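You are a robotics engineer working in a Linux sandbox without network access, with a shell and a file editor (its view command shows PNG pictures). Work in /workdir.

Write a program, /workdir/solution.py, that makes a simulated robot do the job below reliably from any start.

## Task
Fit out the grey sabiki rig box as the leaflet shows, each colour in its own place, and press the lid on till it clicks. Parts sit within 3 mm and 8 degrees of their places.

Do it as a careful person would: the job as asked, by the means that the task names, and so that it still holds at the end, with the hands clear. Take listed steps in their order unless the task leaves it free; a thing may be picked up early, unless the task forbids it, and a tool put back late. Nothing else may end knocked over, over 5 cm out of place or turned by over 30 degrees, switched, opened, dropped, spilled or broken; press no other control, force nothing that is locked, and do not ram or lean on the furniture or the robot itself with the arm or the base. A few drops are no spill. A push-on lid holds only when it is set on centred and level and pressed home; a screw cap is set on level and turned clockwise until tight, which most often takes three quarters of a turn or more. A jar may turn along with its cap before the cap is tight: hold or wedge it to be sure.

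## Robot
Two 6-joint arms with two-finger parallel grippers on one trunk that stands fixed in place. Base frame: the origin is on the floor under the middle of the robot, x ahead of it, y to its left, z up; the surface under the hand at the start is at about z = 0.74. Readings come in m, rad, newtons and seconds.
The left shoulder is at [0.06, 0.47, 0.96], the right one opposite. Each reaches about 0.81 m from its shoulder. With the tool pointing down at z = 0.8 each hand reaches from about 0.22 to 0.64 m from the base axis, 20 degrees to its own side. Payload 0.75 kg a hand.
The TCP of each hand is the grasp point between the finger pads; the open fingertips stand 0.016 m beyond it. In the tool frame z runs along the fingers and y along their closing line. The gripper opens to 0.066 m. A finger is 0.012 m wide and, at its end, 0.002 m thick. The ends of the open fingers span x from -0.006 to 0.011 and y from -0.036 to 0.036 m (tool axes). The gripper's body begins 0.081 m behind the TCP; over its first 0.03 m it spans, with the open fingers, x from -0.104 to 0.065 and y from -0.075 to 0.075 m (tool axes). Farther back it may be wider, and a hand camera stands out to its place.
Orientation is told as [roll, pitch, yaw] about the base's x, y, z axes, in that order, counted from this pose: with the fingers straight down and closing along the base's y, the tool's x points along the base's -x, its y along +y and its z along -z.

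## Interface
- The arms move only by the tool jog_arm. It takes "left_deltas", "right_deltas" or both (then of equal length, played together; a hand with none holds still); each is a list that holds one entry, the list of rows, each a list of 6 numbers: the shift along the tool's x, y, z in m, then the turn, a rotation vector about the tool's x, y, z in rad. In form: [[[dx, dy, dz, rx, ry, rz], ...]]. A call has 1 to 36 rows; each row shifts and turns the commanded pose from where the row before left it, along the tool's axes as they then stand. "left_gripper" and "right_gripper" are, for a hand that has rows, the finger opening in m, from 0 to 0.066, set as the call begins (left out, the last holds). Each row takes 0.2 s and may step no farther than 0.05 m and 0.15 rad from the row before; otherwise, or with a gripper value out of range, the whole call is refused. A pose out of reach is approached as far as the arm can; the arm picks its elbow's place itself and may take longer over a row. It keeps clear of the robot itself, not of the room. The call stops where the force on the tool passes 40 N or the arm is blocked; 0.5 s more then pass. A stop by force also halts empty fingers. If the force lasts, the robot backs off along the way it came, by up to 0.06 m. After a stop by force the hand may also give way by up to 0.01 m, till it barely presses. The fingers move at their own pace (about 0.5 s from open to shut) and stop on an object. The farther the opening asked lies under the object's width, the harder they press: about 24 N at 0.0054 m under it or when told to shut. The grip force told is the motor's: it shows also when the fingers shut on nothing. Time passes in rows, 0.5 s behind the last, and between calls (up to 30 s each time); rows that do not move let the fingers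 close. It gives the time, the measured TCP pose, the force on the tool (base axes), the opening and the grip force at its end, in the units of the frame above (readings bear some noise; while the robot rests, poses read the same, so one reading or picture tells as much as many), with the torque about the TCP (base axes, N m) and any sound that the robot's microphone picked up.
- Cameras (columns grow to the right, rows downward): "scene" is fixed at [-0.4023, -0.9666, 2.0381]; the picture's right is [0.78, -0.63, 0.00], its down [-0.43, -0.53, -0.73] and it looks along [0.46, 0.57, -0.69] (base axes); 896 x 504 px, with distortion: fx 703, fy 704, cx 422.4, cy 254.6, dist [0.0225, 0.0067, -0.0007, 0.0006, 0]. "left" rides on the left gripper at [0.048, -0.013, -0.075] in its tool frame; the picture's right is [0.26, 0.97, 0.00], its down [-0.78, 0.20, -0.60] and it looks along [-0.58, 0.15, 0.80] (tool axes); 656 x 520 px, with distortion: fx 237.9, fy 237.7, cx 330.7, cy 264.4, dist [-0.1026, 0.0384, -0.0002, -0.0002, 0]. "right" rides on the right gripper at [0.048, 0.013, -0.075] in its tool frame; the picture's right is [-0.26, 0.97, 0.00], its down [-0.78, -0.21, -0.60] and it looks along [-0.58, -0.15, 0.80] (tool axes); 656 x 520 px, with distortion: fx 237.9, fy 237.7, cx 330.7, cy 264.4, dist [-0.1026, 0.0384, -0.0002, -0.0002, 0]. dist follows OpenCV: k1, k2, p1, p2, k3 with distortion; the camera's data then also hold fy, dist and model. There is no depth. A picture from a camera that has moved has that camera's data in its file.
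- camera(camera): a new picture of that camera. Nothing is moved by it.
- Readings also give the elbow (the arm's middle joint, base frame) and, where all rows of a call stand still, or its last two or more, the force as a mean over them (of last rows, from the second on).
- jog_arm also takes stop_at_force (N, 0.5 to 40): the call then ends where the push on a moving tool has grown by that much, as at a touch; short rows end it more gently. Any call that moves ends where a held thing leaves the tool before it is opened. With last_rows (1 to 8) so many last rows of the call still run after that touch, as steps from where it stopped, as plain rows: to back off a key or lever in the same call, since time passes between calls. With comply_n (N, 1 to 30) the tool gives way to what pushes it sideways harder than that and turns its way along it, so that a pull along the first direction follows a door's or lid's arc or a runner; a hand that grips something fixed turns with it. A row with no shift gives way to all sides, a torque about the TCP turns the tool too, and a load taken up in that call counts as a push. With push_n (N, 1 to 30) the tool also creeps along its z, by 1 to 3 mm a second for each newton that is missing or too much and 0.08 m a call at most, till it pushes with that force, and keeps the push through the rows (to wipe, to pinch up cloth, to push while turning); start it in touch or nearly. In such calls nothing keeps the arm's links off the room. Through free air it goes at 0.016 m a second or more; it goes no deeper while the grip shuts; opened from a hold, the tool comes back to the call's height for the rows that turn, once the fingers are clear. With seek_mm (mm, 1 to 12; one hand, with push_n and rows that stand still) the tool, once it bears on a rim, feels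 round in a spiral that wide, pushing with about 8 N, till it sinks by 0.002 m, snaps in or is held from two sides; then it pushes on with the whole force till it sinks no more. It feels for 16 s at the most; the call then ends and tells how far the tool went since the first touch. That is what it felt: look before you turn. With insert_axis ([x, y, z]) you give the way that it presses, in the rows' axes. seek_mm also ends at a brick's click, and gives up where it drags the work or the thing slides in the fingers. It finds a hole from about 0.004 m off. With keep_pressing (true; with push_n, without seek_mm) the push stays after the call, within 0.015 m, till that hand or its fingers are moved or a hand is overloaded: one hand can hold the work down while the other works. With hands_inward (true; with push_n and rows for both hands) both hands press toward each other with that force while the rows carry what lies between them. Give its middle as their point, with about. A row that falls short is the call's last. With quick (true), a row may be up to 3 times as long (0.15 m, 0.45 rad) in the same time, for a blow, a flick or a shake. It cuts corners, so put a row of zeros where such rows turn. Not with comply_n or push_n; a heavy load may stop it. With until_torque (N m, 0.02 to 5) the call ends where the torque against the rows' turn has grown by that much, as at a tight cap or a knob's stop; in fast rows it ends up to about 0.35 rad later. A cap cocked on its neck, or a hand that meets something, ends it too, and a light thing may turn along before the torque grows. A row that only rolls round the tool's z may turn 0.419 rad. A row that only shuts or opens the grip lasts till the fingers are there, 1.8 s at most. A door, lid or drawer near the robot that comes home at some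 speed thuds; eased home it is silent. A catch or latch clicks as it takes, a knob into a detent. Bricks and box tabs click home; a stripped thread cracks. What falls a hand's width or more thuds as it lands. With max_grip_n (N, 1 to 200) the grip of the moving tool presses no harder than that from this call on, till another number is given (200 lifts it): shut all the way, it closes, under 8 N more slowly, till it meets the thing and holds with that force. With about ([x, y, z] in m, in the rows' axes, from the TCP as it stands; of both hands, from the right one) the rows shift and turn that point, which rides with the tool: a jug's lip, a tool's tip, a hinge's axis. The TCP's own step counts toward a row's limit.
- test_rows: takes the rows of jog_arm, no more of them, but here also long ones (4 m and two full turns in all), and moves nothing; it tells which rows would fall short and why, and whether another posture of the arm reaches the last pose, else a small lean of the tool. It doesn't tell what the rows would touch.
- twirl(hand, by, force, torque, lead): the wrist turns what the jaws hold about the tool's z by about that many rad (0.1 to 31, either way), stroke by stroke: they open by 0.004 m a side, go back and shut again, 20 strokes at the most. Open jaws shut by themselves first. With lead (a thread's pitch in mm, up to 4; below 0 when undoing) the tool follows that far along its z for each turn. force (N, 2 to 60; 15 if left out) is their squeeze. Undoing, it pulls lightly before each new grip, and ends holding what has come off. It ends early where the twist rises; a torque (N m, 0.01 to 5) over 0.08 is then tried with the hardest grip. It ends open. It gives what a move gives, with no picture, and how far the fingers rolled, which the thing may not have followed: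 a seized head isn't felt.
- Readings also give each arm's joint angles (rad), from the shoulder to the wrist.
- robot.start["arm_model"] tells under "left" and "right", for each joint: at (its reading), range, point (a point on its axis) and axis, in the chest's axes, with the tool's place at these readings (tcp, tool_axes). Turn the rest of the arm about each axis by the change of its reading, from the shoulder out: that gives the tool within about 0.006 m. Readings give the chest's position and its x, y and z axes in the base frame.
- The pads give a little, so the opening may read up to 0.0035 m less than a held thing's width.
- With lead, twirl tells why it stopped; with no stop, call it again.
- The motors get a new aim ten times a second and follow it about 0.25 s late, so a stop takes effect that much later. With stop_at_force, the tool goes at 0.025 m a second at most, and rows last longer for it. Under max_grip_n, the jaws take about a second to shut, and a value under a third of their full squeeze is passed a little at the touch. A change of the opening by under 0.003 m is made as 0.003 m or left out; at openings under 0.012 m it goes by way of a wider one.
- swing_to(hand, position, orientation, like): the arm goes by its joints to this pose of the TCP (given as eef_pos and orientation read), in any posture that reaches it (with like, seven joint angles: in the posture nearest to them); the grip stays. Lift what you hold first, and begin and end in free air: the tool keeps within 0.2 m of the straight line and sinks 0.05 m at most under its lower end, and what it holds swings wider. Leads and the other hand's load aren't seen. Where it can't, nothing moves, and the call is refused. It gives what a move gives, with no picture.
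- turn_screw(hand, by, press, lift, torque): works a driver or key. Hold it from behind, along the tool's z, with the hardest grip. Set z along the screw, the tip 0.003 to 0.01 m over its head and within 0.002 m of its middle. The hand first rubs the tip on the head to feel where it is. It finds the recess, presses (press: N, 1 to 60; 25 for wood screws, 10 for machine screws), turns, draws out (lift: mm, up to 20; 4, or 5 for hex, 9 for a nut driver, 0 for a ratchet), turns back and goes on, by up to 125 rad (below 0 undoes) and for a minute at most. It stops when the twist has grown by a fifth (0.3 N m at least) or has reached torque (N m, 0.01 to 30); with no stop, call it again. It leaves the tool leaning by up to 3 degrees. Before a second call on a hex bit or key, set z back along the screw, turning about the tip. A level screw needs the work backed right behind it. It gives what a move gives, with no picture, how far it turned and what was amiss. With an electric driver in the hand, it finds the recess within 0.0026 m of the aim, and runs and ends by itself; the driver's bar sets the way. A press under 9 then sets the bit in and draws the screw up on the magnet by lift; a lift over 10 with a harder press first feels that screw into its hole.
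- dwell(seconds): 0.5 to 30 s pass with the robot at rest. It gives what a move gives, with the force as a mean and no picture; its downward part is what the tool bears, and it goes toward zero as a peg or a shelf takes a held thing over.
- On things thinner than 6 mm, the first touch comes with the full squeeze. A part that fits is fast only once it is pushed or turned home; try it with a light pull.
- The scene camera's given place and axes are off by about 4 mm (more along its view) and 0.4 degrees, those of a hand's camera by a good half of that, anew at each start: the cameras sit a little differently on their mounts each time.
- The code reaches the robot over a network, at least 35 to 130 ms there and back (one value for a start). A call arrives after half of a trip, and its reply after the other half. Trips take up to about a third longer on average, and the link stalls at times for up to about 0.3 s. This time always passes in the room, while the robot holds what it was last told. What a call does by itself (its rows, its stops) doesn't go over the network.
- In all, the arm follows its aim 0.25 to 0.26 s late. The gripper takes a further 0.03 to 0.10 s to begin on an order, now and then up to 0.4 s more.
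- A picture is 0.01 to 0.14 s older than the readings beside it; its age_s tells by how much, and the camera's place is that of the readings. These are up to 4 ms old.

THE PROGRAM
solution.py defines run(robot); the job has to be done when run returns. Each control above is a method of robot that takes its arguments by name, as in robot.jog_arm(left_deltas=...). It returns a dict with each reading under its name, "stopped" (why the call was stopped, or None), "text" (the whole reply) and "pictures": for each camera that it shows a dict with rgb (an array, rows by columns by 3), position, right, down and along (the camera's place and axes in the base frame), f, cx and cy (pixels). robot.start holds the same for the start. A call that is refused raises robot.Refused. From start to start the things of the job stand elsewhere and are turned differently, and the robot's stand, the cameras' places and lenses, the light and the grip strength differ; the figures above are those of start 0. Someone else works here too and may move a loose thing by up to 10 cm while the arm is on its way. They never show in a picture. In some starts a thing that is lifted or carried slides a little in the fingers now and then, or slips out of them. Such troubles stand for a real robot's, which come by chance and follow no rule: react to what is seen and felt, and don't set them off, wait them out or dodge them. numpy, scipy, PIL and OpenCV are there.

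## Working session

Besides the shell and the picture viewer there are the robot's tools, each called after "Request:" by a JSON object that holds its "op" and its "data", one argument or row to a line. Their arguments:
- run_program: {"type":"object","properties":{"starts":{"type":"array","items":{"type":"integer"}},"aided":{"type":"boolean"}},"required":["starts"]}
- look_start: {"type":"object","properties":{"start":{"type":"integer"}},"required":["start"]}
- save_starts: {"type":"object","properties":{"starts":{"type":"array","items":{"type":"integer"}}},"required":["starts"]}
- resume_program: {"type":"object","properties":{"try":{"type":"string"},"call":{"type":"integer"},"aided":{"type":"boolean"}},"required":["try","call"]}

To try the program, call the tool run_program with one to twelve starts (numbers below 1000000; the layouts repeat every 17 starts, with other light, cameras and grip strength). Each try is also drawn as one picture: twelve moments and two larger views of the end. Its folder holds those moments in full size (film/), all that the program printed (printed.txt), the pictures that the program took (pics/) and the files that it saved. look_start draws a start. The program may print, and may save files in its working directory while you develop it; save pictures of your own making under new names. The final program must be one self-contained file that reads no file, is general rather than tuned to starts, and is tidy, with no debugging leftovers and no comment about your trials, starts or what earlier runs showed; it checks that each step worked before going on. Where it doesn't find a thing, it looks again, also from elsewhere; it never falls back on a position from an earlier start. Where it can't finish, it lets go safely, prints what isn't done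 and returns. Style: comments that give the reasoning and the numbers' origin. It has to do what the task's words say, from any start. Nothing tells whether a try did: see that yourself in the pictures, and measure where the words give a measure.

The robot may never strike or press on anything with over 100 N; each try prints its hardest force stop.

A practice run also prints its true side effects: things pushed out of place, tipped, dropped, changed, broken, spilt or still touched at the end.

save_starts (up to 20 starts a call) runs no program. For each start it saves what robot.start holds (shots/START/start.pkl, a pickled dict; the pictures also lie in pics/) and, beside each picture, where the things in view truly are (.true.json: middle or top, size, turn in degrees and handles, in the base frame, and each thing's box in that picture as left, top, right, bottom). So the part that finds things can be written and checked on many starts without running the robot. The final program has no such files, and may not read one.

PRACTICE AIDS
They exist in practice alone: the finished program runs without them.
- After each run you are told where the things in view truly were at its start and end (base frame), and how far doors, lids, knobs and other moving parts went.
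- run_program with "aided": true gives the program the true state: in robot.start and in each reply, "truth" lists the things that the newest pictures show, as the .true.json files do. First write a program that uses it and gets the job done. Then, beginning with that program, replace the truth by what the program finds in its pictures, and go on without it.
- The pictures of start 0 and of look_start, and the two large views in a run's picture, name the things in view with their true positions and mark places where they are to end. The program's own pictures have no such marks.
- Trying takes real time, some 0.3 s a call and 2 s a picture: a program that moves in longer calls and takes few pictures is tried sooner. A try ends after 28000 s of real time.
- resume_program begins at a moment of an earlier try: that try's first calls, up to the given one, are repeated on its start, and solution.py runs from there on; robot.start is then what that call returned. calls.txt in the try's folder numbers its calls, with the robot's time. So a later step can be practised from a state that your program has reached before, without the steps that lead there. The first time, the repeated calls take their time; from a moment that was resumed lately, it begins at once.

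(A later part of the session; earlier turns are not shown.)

```bash
cd /workdir && cat src/30_kit.py src/40_parts.py
```

```text
# ------------------------------------------------------------------ the kit
# Kit axes: the origin lies on the board under the middle of the box, y runs along the box
# to the robot's left, z is up. Sizes were measured in close pictures of the kit; colours
# are those of a level face in plain light, and only their ratios count.

BACKGROUND, TABLE, BOARD = (150, 140, 130), (122, 137, 112), (218, 172, 118)
GREY, WOOD, BRASS, WHITE = (98, 96, 93), (165, 114, 70), (215, 175, 95), (240, 235, 225)

TABLE_Z, FLOOR_Z, SHOULDER_Z, LIP_Z = -18, 4, 18, 24
BAY_X, DIVIDER_X, WINDER_X = -31.5, -11, 19.5       # the three rows of the box, front to back
SLOT_YS = range(90, -91, -30)
GROOVE_YS, RING_YS = (6, -71), (-16, -49)

# Where the board's holders keep the parts that are not loose.
STAND_X, STAND_YS = -15, range(151, 356, 34)
STRIP_X, STRIP_YS = -155, {8: 270, 7: 190, 6: 310, 5: 230}      # by the sinker's radius
CLIP_X, CLIP_YS = -140, (-20, -65)
RAIL_X, RAIL_Y = 80, -250


def kit_shape():
    """The table, the board with its holders, and the empty box."""
    solids = [block((-245, 500), (-900, 700), (-40, TABLE_Z), TABLE, drawn=False),
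              block((-194.6, 104.4), (-379.3, 379.3), (TABLE_Z, 0), BOARD),
              block((-47, 47), (-108, 108), (0, FLOOR_Z), (62, 60, 58), drawn=False),
              block((STAND_X - 25, STAND_X + 25), (151, 355), (0, 0.1), (55, 42, 28), drawn=False),
              block((STRIP_X - 14.2, STRIP_X + 14.2), (170, 330), (0, 12), WOOD, shade=0.55)]
    solids += [spot(r + 1.3, (STRIP_X, y), 12, (50, 35, 25)) for r, y in STRIP_YS.items()]
    for y in RING_YS:
        solids += [lathe([(14.2, FLOOR_Z), (14.2, 14.5)], GREY, (BAY_X, y), shade=0.25),
                   spot(11.9, (BAY_X, y), 14.5, (45, 45, 44))]

    def add(colour, xs, ys, zs):
        solids.append(block(xs, ys, zs, colour, shade=0.35 if colour == GREY else 0.5))

    for s in (-1, 1):
        def band(middle, near, far):
            return middle + s * near, middle + s * far

        for x, y, zs in ((53.5, 114.5, (0, SHOULDER_Z)), (50, 111, (SHOULDER_Z, LIP_Z))):
            add(GREY, band(0, 47, x), (-y, y), zs)
            add(GREY, (-x, x), band(0, 108, y), zs)
        add(GREY, (-47, -16), band(0, 105, 108), (FLOOR_Z, 16))
        add(GREY, band(DIVIDER_X, 2.9, 4.9), (-108, 108), (FLOOR_Z, 10))
        for y in SLOT_YS:
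            add(GREY, (-6, 47), band(y, 8.9, 11), (FLOOR_Z, 20))
        for y in GROOVE_YS:
            add(GREY, (-47, -16), band(y, 2.9, 4.9), (FLOOR_Z, 16))
        add(WOOD, band(0, 54.4, 65.9), (-25, 25), (0, 9))
        add(WOOD, (-25, 25), band(0, 115.5, 127), (0, 9))
        for e in (-1, 1):
            add(GREY, band(DIVIDER_X, 2.9, 4.9), (e * 104, e * 108), (FLOOR_Z, LIP_Z))
            solids += [spot(3, (s * 60.1, e * 16), 9, BRASS), spot(3, (e * 16, s * 121.2), 9, BRASS)]
            add(WOOD, band(RAIL_X, 2.2, 8), (RAIL_Y + e * 65, RAIL_Y + e * 95), (0, 12))
        add(WOOD, band(STAND_X, 25.4, 33.1), (137.2, 369.4), (0, 13.8))
        for y in STAND_YS:
            add(WOOD, (STAND_X - 25.4, STAND_X + 25.4), band(y, 9.4, 13.2), (0, 14))
        for y in CLIP_YS:
            add(WOOD, (CLIP_X - 17, CLIP_X + 17), band(y, 1.8, 8), (0, 12))
    return Shape(solids)


# ------------------------------------------------------------------ the parts
# A part's own axes have their origin in its middle and lie along the kit's once it is in place.

PAD = np.array([3.8, 0, 11])        # tool axes: the middle of a fingertip's last 10 mm
FULL_GRIP = 200


def spins(axis, count):
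    result = np.tile(np.eye(4), (count, 1, 1))
    result[:, :3, :3] = Rotation.from_rotvec(np.outer(np.arange(count) * 2 * np.pi / count, axis)).as_matrix()
    return result


def products(first, second):
    return (first[:, None] @ second).reshape(-1, 4, 4)


def step(x=0, y=0, z=0, about_x=0, about_y=0):
    return np.array([x, y, z, about_x * DEG, about_y * DEG, 0])


# How firmly a part's footing fixes it: standard deviations of its lean (degrees) and its height (mm).
LEVEL, SLOTTED, PERCHED = (0.3, 0.1), (2, 0.15), (4, 1.5)


class Berth:
    """A pose to set a part down in, the heights of the rims that it has to pass, and the way there as steps from that pose.

    The first step is in free air; on the later ones the part may touch walls.
    While it passes the rims, the wrist wags it by so many degrees.
    """

    def __init__(self, where, rims=(), way=None, wag=0):
        self.pose, self.rims, self.wag = where, rims, wag
        self.depth = max(rims, default=0)
        self.way = way or [step(z=z) for z in (self.depth + 2.5, self.depth - 4.5) if z > 1.5] + [step(z=-0.5)]

    def at(self, where):
        return Berth(where, self.rims, self.way, self.wag)

    def ceiling(self, height):
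        """How high a part that was sent to this height may stay by friction and still have passed the rims above."""
        if not self.rims:
            return 8        # on the bare board, a part that stops early just sits lower in the fingers
        rim = min([rim for rim in self.rims if rim > height] + [6] * int(height < 0))      # at the end, the box's lowest rib
        return max(0.8 * rim, rim - 1.3)


class Part(Body):
    """One thing of the kit: its shape, how it can be held and lie, and where it belongs."""

    loose = True

    def __init__(self, name, solids, berth, holds, turns=(), axis=None, homes=(), squeeze=FULL_GRIP, spare=0):
        super().__init__(Shape(solids), None)
        self.name, self.berth, self.axis, self.homes = name, berth, axis, list(homes)
        self.colour = solids[0].colour
        # What to look for it by: each key is a colour (None for holes) and the corners of the patches that have it.
        self.keys = [(self.colour, [np.vstack([solid.corners[::len(solid.corners) // 16 or 1] for solid in solids
                                               if (solid.colour == self.colour).all()])])]
        self.squeeze = squeeze          # N
        self.spare = spare              # mm it may be let fall when the fingers have no room at the very bottom
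        self.relays = list(homes)       # where it can wait upright for another grip
        self.host = None                # the part that it sits in
        self.least_score = 0.3          # the share of its edges that has to show
        self.tolerance = (2.7, 7)       # the task's 3 mm and 8 degrees, less what the camera may be off
        self.snaps = False              # whether it clicks home
        self.label = None               # what is printed on its sides along x, at 2 px a millimetre
        self.half = np.abs(self.shape.corners).max(0)
        self.footing = SLOTTED
        self.last = np.zeros(3)         # where it was when it got lost
        self.tried = None               # the arm and the tool's pose of the latest grip on it
        self.grudges = []               # those of the grips that came to nothing
        self.mirages = []               # spots where it seemed to be but could not be taken
        self.ambiguous = False          # whether a close look still has to tell which way it lies

        # Twins are the turns that leave the part looking the same.
        flips = np.eye(4)[None]
        for flip in turns:
            flips = products(flips, spins(flip, 2))
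        self.twins = flips if axis is None else products(flips, spins(axis, 24))
        self.fine_twins = flips if axis is None else products(flips, spins(axis, 360))

        # A hold is a pad point, a closing line, a width and a cost; the hand may come from any side of it.
        grips = []
        for point, closing, _, _ in holds:
            first = pose(axes=np.c_[np.cross(Z, closing), closing, -Z] if closing[2] == 0 else np.c_[Y, Z, X])
            grips.append(pose(point) @ products(spins(closing, 48) @ first, spins(Z, 2)) @ pose(-PAD))
        self.grips = np.concatenate(grips)
        self.widths, self.grip_costs = np.repeat([hold[2:] for hold in holds], 96, axis=0).T

    @property
    def place(self):
        return self.berth.pose if self.host is None else self.host.pose @ self.berth.pose

    def lose(self, mirage=False):
        if self.pose is not None:
            self.mirages += [self.pose[:3, 3]] * mirage
            self.last, self.pose = self.pose[:3, 3], None

    def twin_nearest(self, target, where):
        twins = target @ self.fine_twins
        return twins[np.einsum("nij,ij->n", twins[:, :3, :3], where[:3, :3]).argmax()]

    def error(self, where, target):
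        """Distance (mm) and angle (degrees) from a target."""
        off = difference(where, self.twin_nearest(target, where))
        return np.linalg.norm(off[:3]), np.linalg.norm(off[3:]) / DEG

    def distinct(self, poses):
        """The poses, less those that are twins of an earlier one."""
        found, twins = [], np.zeros((1, 9))
        for where in poses:
            if (twins @ where[:3, :3].ravel()).max() < 2.99:        # the trace of a turn by 6 degrees
                found.append(where)
                twins = np.vstack([twins, (where @ self.fine_twins)[:, :3, :3].reshape(-1, 9)])
        return found

    def righted(self, where):
        """The twin of a pose that has the same side up as one of the rests, so that their grips agree."""
        twins, ups = where @ self.fine_twins, np.array([rest[2, :3] for rest in self.rests])
        kept = np.einsum("nii->n", self.fine_twins)
        return twins[((twins[:, 2, :3] @ ups.T).max(1) + 1e-4 * kept).argmax()]

    def look_alikes(self, where):
        """The poses on the same footing that fill the same space to 2 mm, this one first; none stands on its head."""
        cube = Rotation.create_group("O").as_matrix()
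        others = [where @ pose(axes=axes) for axes in cube if np.abs(np.abs(axes) @ self.half - self.half).max() < 2]
        others = self.distinct([where] + [self.righted(other) for other in others if other[2, 2] > -0.5])
        return [raised(other, (np.abs(other[2, :3]) - np.abs(where[2, :3])) @ self.half) for other in others]

    def rests(self):
        """The poses in which it can lie on a level top at the origin, twins left out."""
        found = []
        for vector in (0 * X, X, -X, Y, -Y, 2 * X):
            lying = turn(vector * np.pi / 2)
            up = lying[2, :3]
            footprint = np.sort(self.half[np.abs(up) < 0.5])
            height = -(self.shape.corners @ up).min()
            steady = footprint[0] > 0.2 * height and (height <= min(self.half.max() / 1.2, 30) or up[2] > 0.5)
            if steady and not any((self.twins[:, :3, :3] @ up @ other[2, :3]).max() > 0.99 for other in found):
                found.append(raised(lying, height))
        return found


def plate(half, colour):
    return block(*[(-h, h) for h in half], colour)


def level(degrees):
    return np.array([np.cos(degrees * DEG), np.sin(degrees * DEG), 0])


def in_front_row(y, half_height, room):
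    """A berth between the front wall and the rail, for a part that has this much room each way along x.

    The wall stands 20 mm over the floor, the ribs across 12 mm and the rail 6 mm. So the part passes one rim
    at a time, keeping off the wall and the corners at first, and is then leant on the wall to pass the rail.
    """
    clear, lean, inward = 2.1 - room, 2 * room - 3.2, -y / 90
    return Berth(pose((BAY_X, y, FLOOR_Z + half_height)), (20, 12, 6),
                 [step(clear, inward, 22.5), step(clear, inward, 15.5), step(lean, 0, 7), step(lean, 0, -0.5)])


HOLES = {8: -31.5, 7: -9.5, 6: 12.5, 5: 34.5}       # the rack's holes along its length, by the sinker's radius
HOLE_DEPTH = 22


def make_rack():
    solids = [plate((14.9, 45.9, 15), (230, 194, 141))]
    solids += [spot(r + 0.9, (0, y), 15, (80, 63, 43)) for r, y in HOLES.items()]
    holds = [((0, y, z), X, 29.8, cost + abs(y) / 60) for y in (0, -15, 15) for z, cost in ((10.5, 0), (0, 0.5))]
    rack = Part("sinker rack", solids, in_front_row(58, 15, 0.6), holds, spare=4)
    rack.least_score = 0.5
    # Its wood is hardly told from the board's, but its holes are.
    rack.keys.insert(0, (None, [hole.corners[24::2] for hole in solids[1:]]))
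    return rack


def make_sinker(radius, rack):
    solids = [lathe([(radius, -21.5), (radius, 12.5), (radius / 2, 16.5)], (105, 98, 95))]
    holds = [((0, 0, z), level(a), 2 * radius, cost) for a in range(0, 180, 15) for z, cost in ((8.5, 0), (0, 0.5))]
    holds.append(((0, 0, -2.5), Z, 38, 1.5))
    berth = Berth(pose((0, HOLES[radius], 15 - HOLE_DEPTH + 21.5)), [HOLE_DEPTH])
    sinker = Part(f"{2 * radius} mm sinker", solids, berth, holds, axis=Z, spare=4,
                  homes=[Berth(pose((STRIP_X, STRIP_YS[radius], 3 + 21.5)), [9])])
    sinker.host = rack
    return sinker


def make_long_divider():
    # Its length leaves 0.6 mm at each end. So it goes in tipped: the low end first, with room to spare,
    # and the other follows while the first is kept against its wall. An end that comes down beside its slot
    # only pivots the plate in the fingers and is not felt, so both ends are wagged by 2 mm to find their slots.
    way = [step(y=y, z=z, about_x=-2.8) for y, z in ((-0.9, 28), (-0.9, 20.5), (2.2, 17.5), (2.2, 10))]
    # Tipped like that, the ends pass the 20 mm wall while the middle is 5 mm higher and 5 mm lower.
    berth = Berth(pose((DIVIDER_X, 0, FLOOR_Z + 16)), (25, 15), way + [step(y=0.5, z=2), step(z=-0.5)], wag=1.1)
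    holds = [((0, y, 9), X, 3, abs(y) / 90 + (y / 75) ** 2) for y in range(-90, 91, 15)]
    return Part("long divider", [plate((1.5, 107.4, 16), WHITE)], berth, holds, turns=(Z, X),
                homes=[Berth(pose((RAIL_X, RAIL_Y, 16)), [12])])


def make_short_divider(groove_y, clip_y):
    holds = [((0, 0, 12.5), Y, 3, 0), ((0, 0, 12.5), X, 29.8, 2)]
    return Part("short divider", [plate((14.9, 1.5, 17), WHITE)], in_front_row(groove_y, 17, 0.6), holds, turns=(Z, X),
                homes=[Berth(pose((CLIP_X, clip_y, 17)), [12])], spare=3)


# The word on the carton, 36 x 13 mm. It reads from the bottom up, and nothing else tells the top from the bottom.
SNAPS = (" ####  ## ###   ####  ######  #### ",
         "## ### ######   ####  ## ### ## ###",
         "####   ######  ###### ###### ####  ",
         "  #### ######  ###### #####    ####",
         "## ### ## ###  ###### ###    ## ###",
         " ####  ## ### ### ### ###     #### ")


def make_carton():
    holds = [((0, 0, z), closing, width, cost) for closing, width in ((X, 28.4), (Y, 26.5))
             for z, cost in ((16.5, 0), (0, 0.3))] + [((0, 0, 0), Z, 48, 1)]
    carton = Part("snap carton", [plate((14.4, 13.4, 24), (135, 85, 60))], in_front_row(-90.5, 24, 1.3),
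                  holds, turns=(Z,), squeeze=8)
    carton.label = cv2.resize((np.array([list(row) for row in SNAPS]) == "#").astype(np.float32), (72, 26))
    return carton


def make_tube(name, colour, y):
    solids = [lathe([(10.75, -23.2), (10.75, 12.5)], colour), lathe([(11.35, 12.5), (11.35, 23.2)], colour)]
    holds = [((0, 0, z), level(a), width, cost) for a in range(0, 180, 15)
             for z, width, cost in ((18, 22.2, 0), (0, 21, 0.3), (7, 21, 0.6), (-9, 21, 0.6))] + [((0, 0, 0), Z, 46.4, 1)]
    return Part(f"{name} bead tube", solids, Berth(pose((BAY_X, y, FLOOR_Z + 23.2)), [10.5]), holds, axis=Z, squeeze=15)


WINDERS = {"red": (190, 45, 40), "orange": (235, 115, 40), "yellow": (225, 190, 45), "green": (50, 135, 65),
           "teal": (25, 130, 130), "blue": (40, 85, 165), "purple": (115, 65, 160)}     # in the leaflet's order


def make_winder(name, slot_y):
    """A winder's own z is its axis, which lies along the box."""
    on_edge = rotation(X * np.pi / 2)
    solids = [lathe([(26.5, 2.2 * s), (26.5, 7.5 * s)], WINDERS[name], facets=48) for s in (-1, 1)]
    solids += [lathe([(25.9, -2.2), (25.9, 2.2)], (185, 180, 160)), lathe([(10.2, -7.55), (10.2, 7.55)], (215, 200, 180))]
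    slots = {y: Berth(pose((WINDER_X, y, FLOOR_Z + 26.5), on_edge), [16]) for y in SLOT_YS}
    holds = [(17 * level(a), Z, 15, 0) for a in range(0, 360, 30)]
    holds += [((0, 0, 0), level(a), 53, 1) for a in range(0, 180, 15)]
    winder = Part(f"{name} winder", solids, slots[slot_y], holds, turns=(X,), axis=Z,
                  homes=[Berth(pose((STAND_X, y, 26.2), on_edge), [14]) for y in STAND_YS])
    winder.relays += slots.values()
    return winder


def make_lid():
    solids = [block((-7, 7), (-39.4, 39.4), (23, 39), (95, 90, 88)), plate((53.4, 114.2, 23), (190, 165, 140))]
    holds = [((0, y, 32), X, 14, abs(y) / 40) for y in range(-30, 31, 10)]
    loose = SHOULDER_Z + 1      # where its rim rests till it is pressed home
    rims = LIP_Z - loose, (LIP_Z - loose) / 2       # with just one end on the lip, its middle is half as high
    lid = Part("lid", solids, Berth(pose((0, 0, loose + 23)), rims), holds, turns=(Z,))
    lid.snaps = True
    lid.tolerance = (2, 2)      # with one side on the lip it leans by 2.7 degrees or more
    return lid


def leaflet_steps():
    """The parts, in the groups and the order of the leaflet's steps 2 to 8."""
    rack = make_rack()
    return [[rack],
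            [make_sinker(radius, rack) for radius in HOLES],
            [make_long_divider()],
            [make_short_divider(*ys) for ys in zip(GROOVE_YS, CLIP_YS)],
            [make_carton(), make_tube("pink", (240, 130, 155), RING_YS[1]), make_tube("green", (130, 205, 70), RING_YS[0])],
            # The far slots first: their winders change hands in a middle slot, which has to be free for that.
            [make_winder(*pair) for pair in zip(WINDERS, SLOT_YS)][::-1],
            [make_lid()]]


# The leaflet: an A3 card that leans back by 29.5 degrees, with its lower edge at the origin.
EASEL = Shape([Solid([[(x + dx, y, z) for dx, y in ((0, -210), (0, 210), (3, 210), (3, -210))]
                      for x, z in ((0, 0), (149, 263))], (250, 240, 225))])
```

```bash
cd /workdir && cat src/50_arm.py; cat dev/hooks.py; cat dev/fake.py | head -60
```

```text
# ------------------------------------------------------------------ the arms

JOINTS = [0, 1, 3, 4, 5, 6]         # the third of the seven readings belongs to no joint


class Setback(Exception):
    """Something did not go as planned."""


def about(axis, angles):
    """Rotation matrices about a coordinate axis (0, 1, 2) for an array of angles."""
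    i, j = (axis + 1) % 3, (axis + 2) % 3
    result = np.zeros(np.shape(angles) + (3, 3))
    result[..., axis, axis] = 1
    result[..., i, i] = result[..., j, j] = np.cos(angles)
    result[..., j, i], result[..., i, j] = np.sin(angles), -np.sin(angles)
    return result


class Linkage:
    """The arm as its readings take it to be: waist, shoulder, elbow and a three-axis wrist."""

    def __init__(self, start, side):
        model = start["arm_model"][side]
        shoulder, elbow, wrist, tcp = 1000 * np.array([model["point"][i] for i in (1, 3, 5)] + [model["tcp"]])
        self.shoulder = shoulder + 1000 * np.array(start["chest position"])
        self.upper, self.fore, self.hand = np.linalg.norm([elbow - shoulder, wrist - elbow, tcp - wrist], axis=1)
        self.sense = np.sign(model["axis"][0][2])       # the left arm's rolling joints count the other way
        outward = about(2, self.sense * model["at"][0])[:, 0]
        self.crank = np.arctan2((elbow - shoulder) @ outward, (elbow - shoulder)[2]) - model["at"][1]
        self.limits = np.array(model["range"])[JOINTS].T

    def forward(self, q):
        q = np.moveaxis(q, -1, 0)
        waist = about(2, self.sense * q[0])
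        forearm = waist @ about(1, q[1] + q[2])
        axes = forearm @ about(2, self.sense * q[3]) @ about(1, q[4]) @ about(2, self.sense * q[5])
        result = np.tile(np.eye(4), q.shape[1:] + (1, 1))
        result[..., :3, :3] = axes
        result[..., :3, 3] = (self.shoulder + self.upper * (waist @ about(1, q[1] + self.crank))[..., 2]
                              + self.fore * forearm[..., 2] + self.hand * axes[..., 2])
        return result

    def reach(self, q):
        """How far out from the shoulder the wrist is."""
        return self.upper * np.sin(q[1] + self.crank) + self.fore * np.sin(q[1] + q[2])

    def joints(self, tools):
        """Joint angles with the elbow up; for a pose out of reach, those with the elbow nearly straight."""
        x, y, z = np.moveaxis(tools[..., :3, 3] - self.hand * tools[..., :3, 2] - self.shoulder, -1, 0)
        bend = np.arccos(((x * x + y * y + z * z - self.upper ** 2 - self.fore ** 2)
                          / (2 * self.upper * self.fore)).clip(-1, 0.985))
        waist = np.arctan2(y, x)
        lift = np.arctan2(np.hypot(x, y), z) - np.arctan2(self.fore * np.sin(bend), self.upper + self.fore * np.cos(bend))
        m = np.swapaxes(about(2, waist) @ about(1, lift + bend), -1, -2) @ tools[..., :3, :3]
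        return np.stack([self.sense * waist, lift - self.crank, bend + self.crank,
                         self.sense * np.arctan2(m[..., 1, 2], m[..., 0, 2]), np.arccos(m[..., 2, 2].clip(-1, 1)),
                         self.sense * np.arctan2(m[..., 2, 1], -m[..., 2, 0])], -1)


class Calibration:
    """Where the hand truly is in kit axes for given joint readings, learnt from the pictures.

    A Kalman filter holds 18 errors: of the arm's footing, of each joint's zero and of the hand on the wrist.
    """

    ENCODER = 0.45e-3       # rad; the joints read in steps of 1.5 mrad
    DRIFT = 0.25e-3         # rad per picture, for what the 18 errors do not explain

    def __init__(self, links, kit_in_base, q):
        self.links = links
        self.footing = inverse(kit_in_base) @ pose(links.shoulder)
        self.errors, self.cov = np.zeros(18), np.zeros((18, 18))
        # The hand is degrees off in its bearing but only millimetres in its place, so at a usual
        # posture the errors cancel, except for the 12 mm to which the scene camera finds the kit.
        cancel = np.eye(18)
        cancel[:3, 3:] = -self._linear(q)[0][:3, 3:]
        root = cancel * np.r_[[12.0] * 3, [0.015] * 3, [0.04] * 6, [3.0] * 3, [0.01] * 3]
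        self.cov = self.doubt = root @ root.T
        self.learnt = False

    def _ends(self, errors):
        return nudged(self.footing, errors[:6]) @ pose(-self.links.shoulder), nudged(np.eye(4), errors[12:])

    def tool(self, q, errors=None):
        errors = self.errors if errors is None else errors
        foot, tip = self._ends(errors)
        return foot @ self.links.forward(q + errors[6:12]) @ tip

    def joints(self, tools):
        foot, tip = self._ends(self.errors)
        return self.links.joints(inverse(foot) @ tools @ inverse(tip)) - self.errors[6:12]

    def _linear(self, q):
        """The tool's derivatives by the errors, and the covariance of its pose."""
        now = self.tool(q)
        slopes = np.array([difference(self.tool(q, self.errors + 1e-5 * e), now) for e in np.eye(18)]).T / 1e-5
        by_joints = slopes[:, 6:12]
        return slopes, slopes @ self.cov @ slopes.T + self.ENCODER ** 2 * by_joints @ by_joints.T + spread(0.15, 0.03)

    def spread(self, q):
        return self._linear(q)[1]

    def learn(self, q, match):
        """Take over a match that was made with spread(q) as its prior."""
        slopes, prior = self._linear(q)
        gain = self.cov @ slopes.T @ np.linalg.inv(prior)
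        aim = nudged(self.tool(q), slopes @ gain @ difference(match.pose, self.tool(q)))
        self.errors = self.errors + gain @ difference(match.pose, self.tool(q))
        self.errors = self.errors + gain @ difference(aim, self.tool(q))        # what the linear step left over
        self.cov = self.cov - gain @ (prior - match.cov) @ gain.T
        self.cov[6:12, 6:12] += self.DRIFT ** 2 * np.eye(6)
        self.learnt = True

    def loosen(self, share):
        self.cov = self.cov + share ** 2 * self.doubt


def finger_shape(side):
    """A finger in tool axes with its tip on y = 0, from its outline in the hand's camera.

    Only its outer part is plain enough to be matched; the rest just hides what lies behind it.
    """
    def ring(z, x0, x1, y0, y1):
        return [(x0, side * y0, z), (x1, side * y0, z), (x1, side * y1, z), (x0, side * y1, z)]

    waist = ring(-18, -13.3, 15.6, 3.2, 15.6)
    return Shape([Solid([ring(15.7, -1.2, 8.8, 0, 1.1), waist], (0, 0, 0)),
                  Solid([waist, ring(-52, -26, 23, 6.5, 31)], (0, 0, 0), drawn=False),
                  Solid([ring(-38, -20, 19, 5.5, 26), ring(-50, -26, 28, 6, 33), ring(-85, -26, 28, 6, 33)],
                        (0, 0, 0), drawn=False)])


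FINGERS = {side: finger_shape(side) for side in (-1, 1)}
TIPS = np.array([(3.8, -8, 15.7), (3.8, 8, 15.7)])      # tool axes: two points between the fingertips
WIDE_OPEN = 66.0
TOOL_DOWN = np.diag([-1.0, 1.0, -1.0])


def eased(count):
    """Shares of a way that start and end gently."""
    share = np.arange(1, count + 1) / count
    return (share + share ** 2 * (3 - 2 * share)) / 2


def line(start, end, pace):
    """Poses on the straight way between two, about 'pace' mm apart."""
    way = difference(end, start)
    count = int(max(np.linalg.norm(way[:3]) / pace, np.linalg.norm(way[3:]) / 0.08)) + 1
    return [nudged(start, share * way) for share in np.arange(1, count + 1) / count]


class Load:
    """A part in the fingers, with its width between the pads and what the opening reads on it."""

    def __init__(self, part, where, width, gap):
        self.part, self.width, self.gap = part, width, gap
        self.gripped = where    # tool axes: where it was gripped,
        self.seat = where       # where it was last seen to slide to,
        self.pose = where       # and where the newest picture shows it


class Arm:
    """One arm, moved in kit axes in spite of its soft, sticky joints.

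    A joint rests anywhere within its play of its command plus a sag, and trails by that play when it moves.
    So commands lead by the play. The figures are from step tests; the sag is learnt further at each landing.
    """

    PLAY = 1e-3 * np.array([2.2, 0, 6.5, 3.5, 3.5, 3])
    SAG = 1e-3 * np.array([0, 4.5, 10, 0, -1.5, -1.5])
    BY_REACH = 1e-3 * np.array([0, 0.035, 0, 0, 0, 0])      # per mm: the shoulder bears more, the farther out
    STIFFNESS = np.array([400, 400, 300, 70, 70, 70])       # N m per rad
    ROLLING = np.array([True, False, False, True, False, True])
    DROP = 10           # mm of descent, after which every joint that takes part has used up its play

    def __init__(self, robot, side):
        self.robot, self.side = robot, side
        self.links, self.calibration = Linkage(robot.start, side), None
        # Parked, the hand hangs over its own end of the board, out of the other's way.
        self.parked = self.links.joints(pose((300, 330 if side == "left" else -330, 1000), TOOL_DOWN))
        self.sag, self.lesson = self.SAG.copy(), None
        self.way = np.zeros(6)      # which way each joint was last driven
        self.clicked = False        # whether a click was heard since this was last reset
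        self.read(robot.start)
        self.aim, self.aim_known = self.links.forward(self.q), False        # the commanded pose, in the base frame
        told = pose(1000 * np.array(robot.start[side + "_eef_pos"]),
                    Rotation.from_euler("xyz", robot.start[side + "_orientation"]).as_matrix() @ TOOL_DOWN)
        self.mount = inverse(told) @ View(robot.start["pictures"][side]).told
        self.load = None

    def read(self, reply):
        self.reply = reply
        self.q = np.array(reply[self.side + "_joint angles"])[JOINTS]
        self.gap = 1000 * reply[self.side + "_finger_gap"]
        self.force = np.array(reply.get(self.side + "_mean force", reply[self.side + "_force"]))
        sounds = [line for line in reply.get("text", "").splitlines() if line.startswith("heard")]
        self.clicked |= any("snap" in sound or "click" in sound for sound in sounds)

    @property
    def tool(self):
        return self.calibration.tool(self.q)

    def fingers(self, tool):
        return [Body(shape, tool @ pose(side * self.gap / 2 * Y)) for side, shape in FINGERS.items()]

    def carried(self, tool):
        """The fingers and what they hold."""
        return self.fingers(tool) + ([Body(self.load.part.shape, tool @ self.load.pose)] if self.load else [])

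    def load_points(self):
        return carry(self.load.pose, self.load.part.shape.points[::4]) if self.load else np.zeros((0, 3))

    def swing(self, q):
        """Go to a posture by an absolute command, after which the commanded pose is known for sure."""
        aim = self.links.forward(q)
        angles = Rotation.from_matrix(aim[:3, :3] @ TOOL_DOWN).as_euler("xyz")
        self.read(self.robot.swing_to(hand=self.side, position=(aim[:3, 3] / 1000).tolist(),
                                      orientation=angles.tolist(), like=np.insert(q, 2, 0).tolist()))
        self.aim, self.aim_known, self.lesson, self.way = aim, True, None, np.zeros(6)

    def lose_aim(self):
        """After a stop or a push the robot goes on from about where the tool is."""
        self.aim, self.aim_known, self.lesson, self.way = self.links.forward(self.q), False, None, np.zeros(6)

    def send(self, aims, opening=None, **options):
        """Command these poses one after the other. Returns why the arm stopped short, or None."""
        rows = []
        for aim in aims:
            way = difference(aim, self.aim)
            for left in range(int(max(np.linalg.norm(way[:3]) / 49, np.linalg.norm(way[3:]) / 0.147)) + 1, 0, -1):
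                shift, twist = difference(aim, self.aim).reshape(2, 3) @ self.aim[:3, :3] / left
                rows.append(np.r_[shift / 1000, twist].round(4))        # the robot takes four decimals
                self.aim = self.aim @ pose(1000 * rows[-1][:3], rotation(rows[-1][3:]))
        if opening is not None:
            options[self.side + "_gripper"] = float(np.clip(opening, 0, WIDE_OPEN)) / 1000
        for first in range(0, len(rows), 36):
            self.read(self.robot.jog_arm(**{self.side + "_deltas": [np.array(rows[first:first + 36]).tolist()]}, **options))
            stopped = self.reply["stopped"] or "out of reach" in self.reply["text"] and "the pose is out of reach"
            if stopped:
                self.lose_aim()
                return stopped
        return None

    def _band(self, q):
        """The joints' sag and play in a posture."""
        more = self.BY_REACH * self.links.reach(q)
        return self.sag + more, self.PLAY + more

    def _learn_sag(self):
        """Learn from the last landing. This waits till the next move, as a picture may tell the joints more finely."""
        if self.lesson is not None:
            sag, play = self._band(self.q)
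            lag = self.q - self.links.joints(self.aim) - sag
            news = np.where(self.lesson != 0, lag + self.lesson * play, lag - lag.clip(-play, play))
            if np.abs(news).max() < 0.025:      # more than that comes from touching something
                self.sag = (self.sag + 0.4 * news).clip(self.SAG - 0.02, self.SAG + 0.02)
            self.lesson = None

    def follow(self, tools, learn=False, sinking=False, **options):
        """Go through these tool poses, one a row. Sinking, the shoulder never turns back, which would jerk the hand up."""
        self._learn_sag()
        now = turned_at = self.q
        # A rolling joint is best commanded to the middle of its play, where the scatter does not move it.
        command = np.where(self.ROLLING, now - self.sag, self.links.joints(self.aim))
        aims, way = [], np.where(self.ROLLING, 0, self.way)
        for goal in self.calibration.joints(np.array(tools)):
            sag, play = self._band(goal)
            onward = (goal - now) * way > 0
            moving = onward | (np.abs(goal - now) > 0.3 * play)     # turning round for less would only add error
            moving[1] &= not sinking or goal[1] > now[1]
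            turned_at = np.where(moving & ~onward, now, turned_at)
            way, now = np.where(moving, np.sign(goal - now), way), np.where(moving, goal, now)
            command = np.where(moving, goal - sag + play * way, command)
            aims.append(self.links.forward(command))
        self.way = way
        stopped = self.send(aims + aims[-1:], **options)
        if learn and not stopped:
            self.lesson = way * (np.abs(now - turned_at) > 2e-3)
        return stopped

    def shift(self, goal, pace=6.0, **options):
        return self.follow(line(self.tool, goal, pace), **options)

    def land(self, goal, via=(), then=(), **options):
        """Come straight down on a pose, which is the one way to reach it within about half a millimetre."""
        above = raised(goal, self.DROP)
        path = list(via) + line(via[-1] if len(via) else self.tool, above, 12) + [above] + line(above, goal, 4)
        return self.follow(path + ([goal] + list(then) if len(then) else []), learn=not len(then), **options)

    def miss(self, goal, points):
        """How far the points (tool axes) lie from where the goal has them: sideways at most, and their mean height."""
        off = carry(self.tool, points) - carry(goal, points)
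        return np.linalg.norm(off[:, :2], axis=1).max(), off[:, 2].mean()

    def set_fingers(self, opening, **options):
        self._learn_sag()
        self.send([self.aim] * 2, opening, **options)

    def bear_down(self, force):
        """Bring the force on the tool toward this many N, straight up.

        A command that just lies deeper would also push sideways, since the arm is stiffest along its length.
        So each joint is led by the torque that is still missing there.
        """
        tip = self.links.forward(self.q) @ pose(TIPS.mean(0))
        levers = [(self.links.forward(self.q + 1e-4 * e) @ pose(TIPS.mean(0)) - tip)[:3, 3] / 0.1 for e in np.eye(6)]
        lead = np.array(levers) @ (self.force - force * Z) / self.STIFFNESS
        command = self.links.joints(self.aim)
        return self.send([self.links.forward(command + share * lead) for share in (0.5, 1, 1, 1)])


# ================================================================== development only
import sys, pickle as _pk, time as _tm, traceback as _tb
np.set_printoptions(suppress=True, linewidth=220, precision=2)
_LOG = open('log.txt', 'w'); _REC = {'looks': [], 'sends': []}; _ST = {'n': 0, 't': 0, 'truth': {}, 'bench': None}
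def log(*a):
    print('%4d %6.1f' % (_ST['n'], _ST['t']), *a, file=_LOG, flush=True)
def _dump():
    _pk.dump(_REC, open('rec.pkl', 'wb'))
def _fmt(d): return '(%s | %s)' % (' '.join('%.1f' % x for x in d[:3]), ' '.join('%.1f' % x for x in d[3:] / DEG))
class _Proxy:
    def __init__(s, r):
        s._r = r; s.start = r.start; s.Refused = r.Refused; s._see(r.start)
    def _see(s, rep):
        _ST['t'] = rep.get('t', _ST['t'])
        tr = rep.get('truth') or []
        for t in (tr['things'] if isinstance(tr, dict) else tr):
            _ST['truth'][t['name']] = t
    def __getattr__(s, k):
        def f(**kw):
            rep = getattr(s._r, k)(**kw); _ST['n'] += 1; s._see(rep)
            if rep.get('stopped'): log('STOPPED', rep['stopped'])
            for line in rep.get('text', '').split('\n'):
                if any(w in line for w in ('sound', 'click', 'thud', 'heard', 'crack')): log('SOUND', line)
            return rep
        return f
def _wrap(cls, name, after):
    old = getattr(cls, name) if cls else globals()[name]
    def new(*a, **k):
        r = old(*a, **k); after(r, *a, **k); return r
    if cls: setattr(cls, name, new)
    else: globals()[name] = new
_send = Arm.send
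def _send2(s, aims, opening=None, **o):
    q0, a0, t0 = s.q.copy(), s.aim.copy(), _ST['t']
    r = _send(s, aims, opening, **o)
    _REC['sends'].append(dict(n=_ST['n'], side=s.side, q0=q0, a0=a0, aims=np.array(aims), q=s.q.copy(), sag=s.sag.copy(), t0=t0, t=_ST['t'], o=o, opening=opening, load=s.load and s.load.part.name,
                              reply={k: v for k, v in s.reply.items() if k not in ('pictures', 'truth')}))
    return r
Arm.send = _send2
def _after_follow(r, s, tools, learn=False, **k):
    log('    ' + ('land ' if learn else 'move '), s.side[0], 'at', s.tool[:3, 3].round(1), 'off', _fmt(difference(s.tool, tools[-1])), 'lag', (1e3 * (s.q - s.links.joints(s.aim))).round().astype(int), 'sag', (1e3 * s.sag).round().astype(int), 'F', s.reply[s.side + '_force'], 'gap %.1f' % s.gap)
    _ST['goal'] = tools[-1]
_wrap(Arm, 'follow', _after_follow)
_wrap(Arm, 'set_fingers', lambda r, s, o, **k: log('    fingers', s.side[0], '%.1f -> %.1f' % (o, s.gap), 'N', s.reply[s.side + '_finger_force'], k))
_wrap(Bench, 'travel', lambda r, b, s, goal, *a, **k: log('  travel', s.side[0], goal[:3, 3].round(), 'z', goal[:3, 2], 'q', s.q))
_fc = fit_camera; _FC = []
def fit_camera(*a, **k):
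    m = _fc(*a, **k); _FC.append(m.score); return m
_look = Bench.look
def _look2(b, arm):
    T0 = arm.tool; _FC.clear(); v = _look(b, arm); v.score = max(_FC); _ST['bench'] = b
    log('   look', arm.side[0], 'score %.2f' % v.score, '*' * (len(_FC) - 1), 'news', _fmt(difference(arm.tool, T0)), 'off', _fmt(difference(arm.tool, _ST['goal'])))
    v.rec = dict(n=_ST['n'], side=arm.side, pose=v.pose, tool=arm.tool, gap=arm.gap, load=arm.load and arm.load.part.name, which=arm.load and int(arm.load.part.name == 'short divider' and arm.load.part.berth.pose[1, 3] < 0), in_hand=arm.load and arm.load.pose, score=v.score,
                 parts=[(p.name, p.pose) for p in b.parts], easel=[f.pose for f in b.fixtures[1:]], mount=arm.mount, q=arm.q.copy())
    _REC['looks'].append(v.rec)
    return v
Bench.look = _look2
_fb = fit_body; _FB = []
def fit_body(*a, **k):
    m = _fb(*a, **k); _FB.append('%.2f/%d' % (m.score, m.count)); return m
_see = Bench.see
def _see2(b, v, p, *c, **k):
    P = p.pose; _FB.clear(); r = _see(b, v, p, *c, **k)
    log('   see', p.name, r, *_FB, 'moved', _fmt(difference(p.pose, P)), 'at', p.pose[:3, 3].round(1), p.footing)
    if hasattr(v, 'rec'): v.rec['parts'] = [(p.name, p.pose) for p in b.parts]
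    return r
Bench.see = _see2
_sl = Bench.see_load
def _sl2(b, arm, v, m):
    L = arm.load; P = L.seat; _FB.clear(); r = _sl(b, arm, v, m)
    log('   load', m, *_FB, 'SLIPPED' if L.seat is not P else '', 'from grip', _fmt(difference(L.pose, L.gripped)), 'at', (arm.tool @ L.pose)[:3, 3].round(1)); v.rec['in_hand'] = L.pose
    return r
Bench.see_load = _sl2
_fs = fit_in_stereo
def fit_in_stereo(*a, **k):
    m = _fs(*a, **k); _FB.append('S%.2f' % m.score); return m
_cf = confirm
def confirm(b, p, v):
    P = p.pose; _FB.clear(); _cf(b, p, v)
    log('   confirm', p.name, *_FB[:30], 'moved', p.pose is not None and _fmt(difference(p.pose, P)), p.footing)
    v.rec['parts'] = [(p.name, p.pose) for p in b.parts]
_rv = review
def review(b, c):
    _FB.clear(); _rv(b, c); log('   review', *_FB)
_wrap(Bench, 'fit_mount', lambda r, b, arm: log('mount', arm.side, arm.mount[:3, 3]))
_wrap(Bench, 'sort_winders', lambda r, b, v, w: log('winders', ''.join(p.name[0] for p in sorted([p for p in b.parts if 'winder' in p.name], key=lambda p: p.pose[1, 3])) == 'ybrpgot', [(p.name[:3], int(p.pose[1, 3])) for p in b.parts if 'winder' in p.name]))
_wrap(Route, 'pick', lambda r, s, *a: log(' pick', s.part.name, r and (r[0].side, int(r[1]), float(s.part.widths[r[1]]))))
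_wrap(Route, 'berth_for', lambda r, s, *a: log(' berth', r and (r[0].pose[:3, 3].round(1), r[1])))
_wrap(Setting, 'passes', lambda r, s, o, *a, **k: log('   passes', _fmt(o), r, 'part off', _fmt(difference(s.arm.tool @ s.load.pose, s.target))))
def _pp(T): return 'None' if T is None else '%s z%s x%s' % (T[:3, 3].round(1), T[:3, 2].round(2), T[:3, 0].round(2))
_wrap(None, 'search', lambda r, v, p, o, t, b, h=None: r is not b and log('   search' + ' again' * bool(h), p.name, '%.2f' % r.score, _pp(r.pose), r.footing))
_ta = tell_apart
def tell_apart(v, p, o, w, f):
    _FB.clear(); r = _ta(v, p, o, w, f)
    if len(_FB) > 1 and sys._getframe(1).f_code.co_name != 'search': log('   apart', p.name, *_FB, 'label %.2f' % label_vote(v, p, r.pose), 'turned %.0f' % p.error(r.pose, w)[1])
    return r
_wrap(Arm, 'bear_down', lambda r, s, f: log('    bear', f, s.tool[:3, 3].round(1), 'z', s.tool[:3, 2], 'F', s.force, 'M', s.reply.get(s.side + '_moment'), 'lag', (1e3 * (s.q - s.links.joints(s.aim))).round().astype(int)))
_wrap(Setting, 'go_in', lambda r, s, a: log('  GO_IN', s.part.name, r, 'height', 0, 'final' if s.final else 'relay'))
_wrap(Setting, 'line_up', lambda r, s, m: log('  lined up', 'part off', _fmt(difference(s.arm.tool @ s.load.pose, s.target))))
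def _after_fit(r, b, p, *a):
    if _ST.get(id(p)) == id(p.pose): return
    _ST[id(p)] = id(p.pose)
    log('== FIT', p.name, r, None if p.pose is None or p.host is not None and p.host.pose is None else _fmt(difference(p.pose, p.twin_nearest(p.place, p.pose)))); _dump()
_wrap(None, 'fit', _after_fit)
_print = print
def print(*a, **k):
    _print(*a, **k)
    if 'file' not in k: log('PRINT', *a)
def true_find(b, part, view=None):
    T = _ST['truth']
    if part.name == 'lid': part.pose = pose((-25, -255, 23)); return
    if part.name not in T: raise Setback('no truth')
    ref = _ST['origin']; t = T[part.name]
    R = rotation(Z * (t['yaw'] + 90) * DEG)
    if t['tilt'] > 45: R = rotation(Z * t['yaw'] * DEG) @ rotation(X * np.pi / 2)
    part.pose = pose(1000 * np.array(t['centre']) - ref, R)
_run = run
def run(robot):
    robot = _Proxy(robot)
    key = tuple(robot.start['left_eef_pos']); st = _STARTS.get(key); _ST['start'] = st
    if st is not None: _ST['origin'] = np.array([480 + 50 * (st == 15), 10 - 50 * (st == 0) + 50 * (st in (1, 8, 10, 15)), 758.])
    try:
        globals().get('experiment', _run)(robot)
    except Exception:
        log(_tb.format_exc()); _print(_tb.format_exc()[-600:])
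    finally:
        log('END'); _dump()
# crude stand-in for the simulator: play model, no contacts
import os,sys
os.environ['OMP_NUM_THREADS']='1'
st=int(sys.argv[1]);os.makedirs('/workdir/tmp/fake/pics',exist_ok=True);os.chdir('/workdir/tmp/fake')
exec(compile(open('/workdir/solution.py').read(),'/workdir/solution.py','exec'))
import json,pickle
def truth(st):
    seen={}
    for c in ['scene','right','left']:
        for t in json.load(open(f'/workdir/shots/{st}/pics/000_{c}.true.json'))['things']: seen[t['name']]=t
    return list(seen.values())
class Fake:
    class Refused(Exception): pass
    def __init__(s):
        s.start=pickle.load(open(f'/workdir/shots/{st}/start.pkl','rb'));s.start['truth']=truth(st);s.t=0;s.n=0
        o=np.array([480+50*(st==15),10-50*(st==0)+50*(st in(1,8,10,15)),758.]);s.A={};rng=np.random.default_rng(1)
        for h in('left','right'):
            a=Arm(s,h);a.calibration=c=Calibration(a.links,pose(o),a.q);c.errors=rng.multivariate_normal(np.zeros(18),c.cov*.5);a.sag=a.sag+rng.normal(size=6)*.002;s.A[h]=a
        s.kit=Body(kit_shape());s.P=[p for g in leaflet_steps() for p in g];T={t['name']:t for t in s.start['truth']}
        for p in s.P:
            if p.name=='lid': p.pose=pose((-25,-255,23))
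            elif 'winder' in p.name: p.pose=p.homes[['yellow','blue','red','purple','green','orange','teal'].index(p.name.split()[0])].pose
            elif p.homes: p.pose=p.homes[0].pose
            else:
                t=T[p.name];R=rotation(Z*(t['yaw']+90)*DEG)
                if t['tilt']>45: R=rotation(Z*t['yaw']*DEG)@rotation(X*np.pi/2)
                p.pose=pose(np.array(t['centre'])*1000-o,R)
    def rep(s):
        r=dict(t=s.t,stopped=None,text='');s.n+=1
        for h,a in s.A.items():
            r[h+'_joint angles']=np.insert(np.round(a.q/.0015)*.0015,2,0).tolist();r[h+'_finger_gap']=a.gap/1000;r[h+'_force']=[0,0,0];r[h+'_finger_force']=0
        return r
    def go(s,a):
        sag,play=a._band(a.q);c=a.links.joints(pose(s.noise)@a.aim)+sag;a.q=a.q.clip(c-play*.9,c+play*.9)
        if a.load: a.load.pose=a.tool@a.in_hand
    noise=np.zeros(3)
    def swing_to(s,hand,position,orientation,like):
        a=s.A[hand];a.aim=pose(1000*np.array(position),Rotation.from_euler('xyz',orientation).as_matrix()@TOOL_DOWN);s.go(a);s.t+=2;return s.rep()
    def jog_arm(s,**k):
        h='left' if 'left_deltas' in k else 'right';a=s.A[h];g=k.get(h+'_gripper');rows=np.array(k[h+'_deltas'][0])
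        assert 1<=len(rows)<=36 and np.linalg.norm(rows[:,:3],axis=1).max()<=.05 and np.linalg.norm(rows[:,3:],axis=1).max()<=.15
        if g is not None:
            a.gap=g*1000
            if g==0:
                ln=np.linspace(-30,30,301)
                for p in s.P:
                    pts=carry(inverse(p.pose)@a.tool,PAD+ln[:,None]*Y);ins=np.zeros(301,bool)
                    for so in p.shape.solids: ins|=(pts@so.normals.T<so.offsets).all(1)
                    if ins[130:170].any():
                        a.gap=np.ptp(ln[ins])-1;p.pose=pose(-a.tool[:3,1]*ln[ins].mean())@p.pose;a.load=p;a.in_hand=inverse(a.tool)@p.pose;break
            elif a.load: log('FAKE released',a.load.name,_fmt(difference(a.load.pose,a.load.twin_nearest(a.load.place,a.load.pose))));a.load.pose[2,3]-=np.clip(a.load.pose[2,3]-a.load.place[2,3],-8,8)*(a.load.error(a.load.pose,a.load.place)[0]<9);a.load=None
        s.noise=np.random.normal(size=3)*.45
        for r in rows:
            a.aim=a.aim@pose(r[:3]*1000,rotation(r[3:]));s.go(a);s.t+=.2
        s.t+=.6;return s.rep()
    def camera(s,camera):
        r=s.rep();pic=dict(s.start['pictures'][camera])
        if camera!='scene':
            a=s.A[camera];v=View(pic);v.pose=a.tool@a.mount
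            if not hasattr(a,'rays'): v0=View(pic);v0.pose=np.eye(4);a.rays=v0.rays(np.stack(np.meshgrid(np.arange(328)*2+.5,np.arange(260)*2+.5),-1).reshape(-1,2))
```

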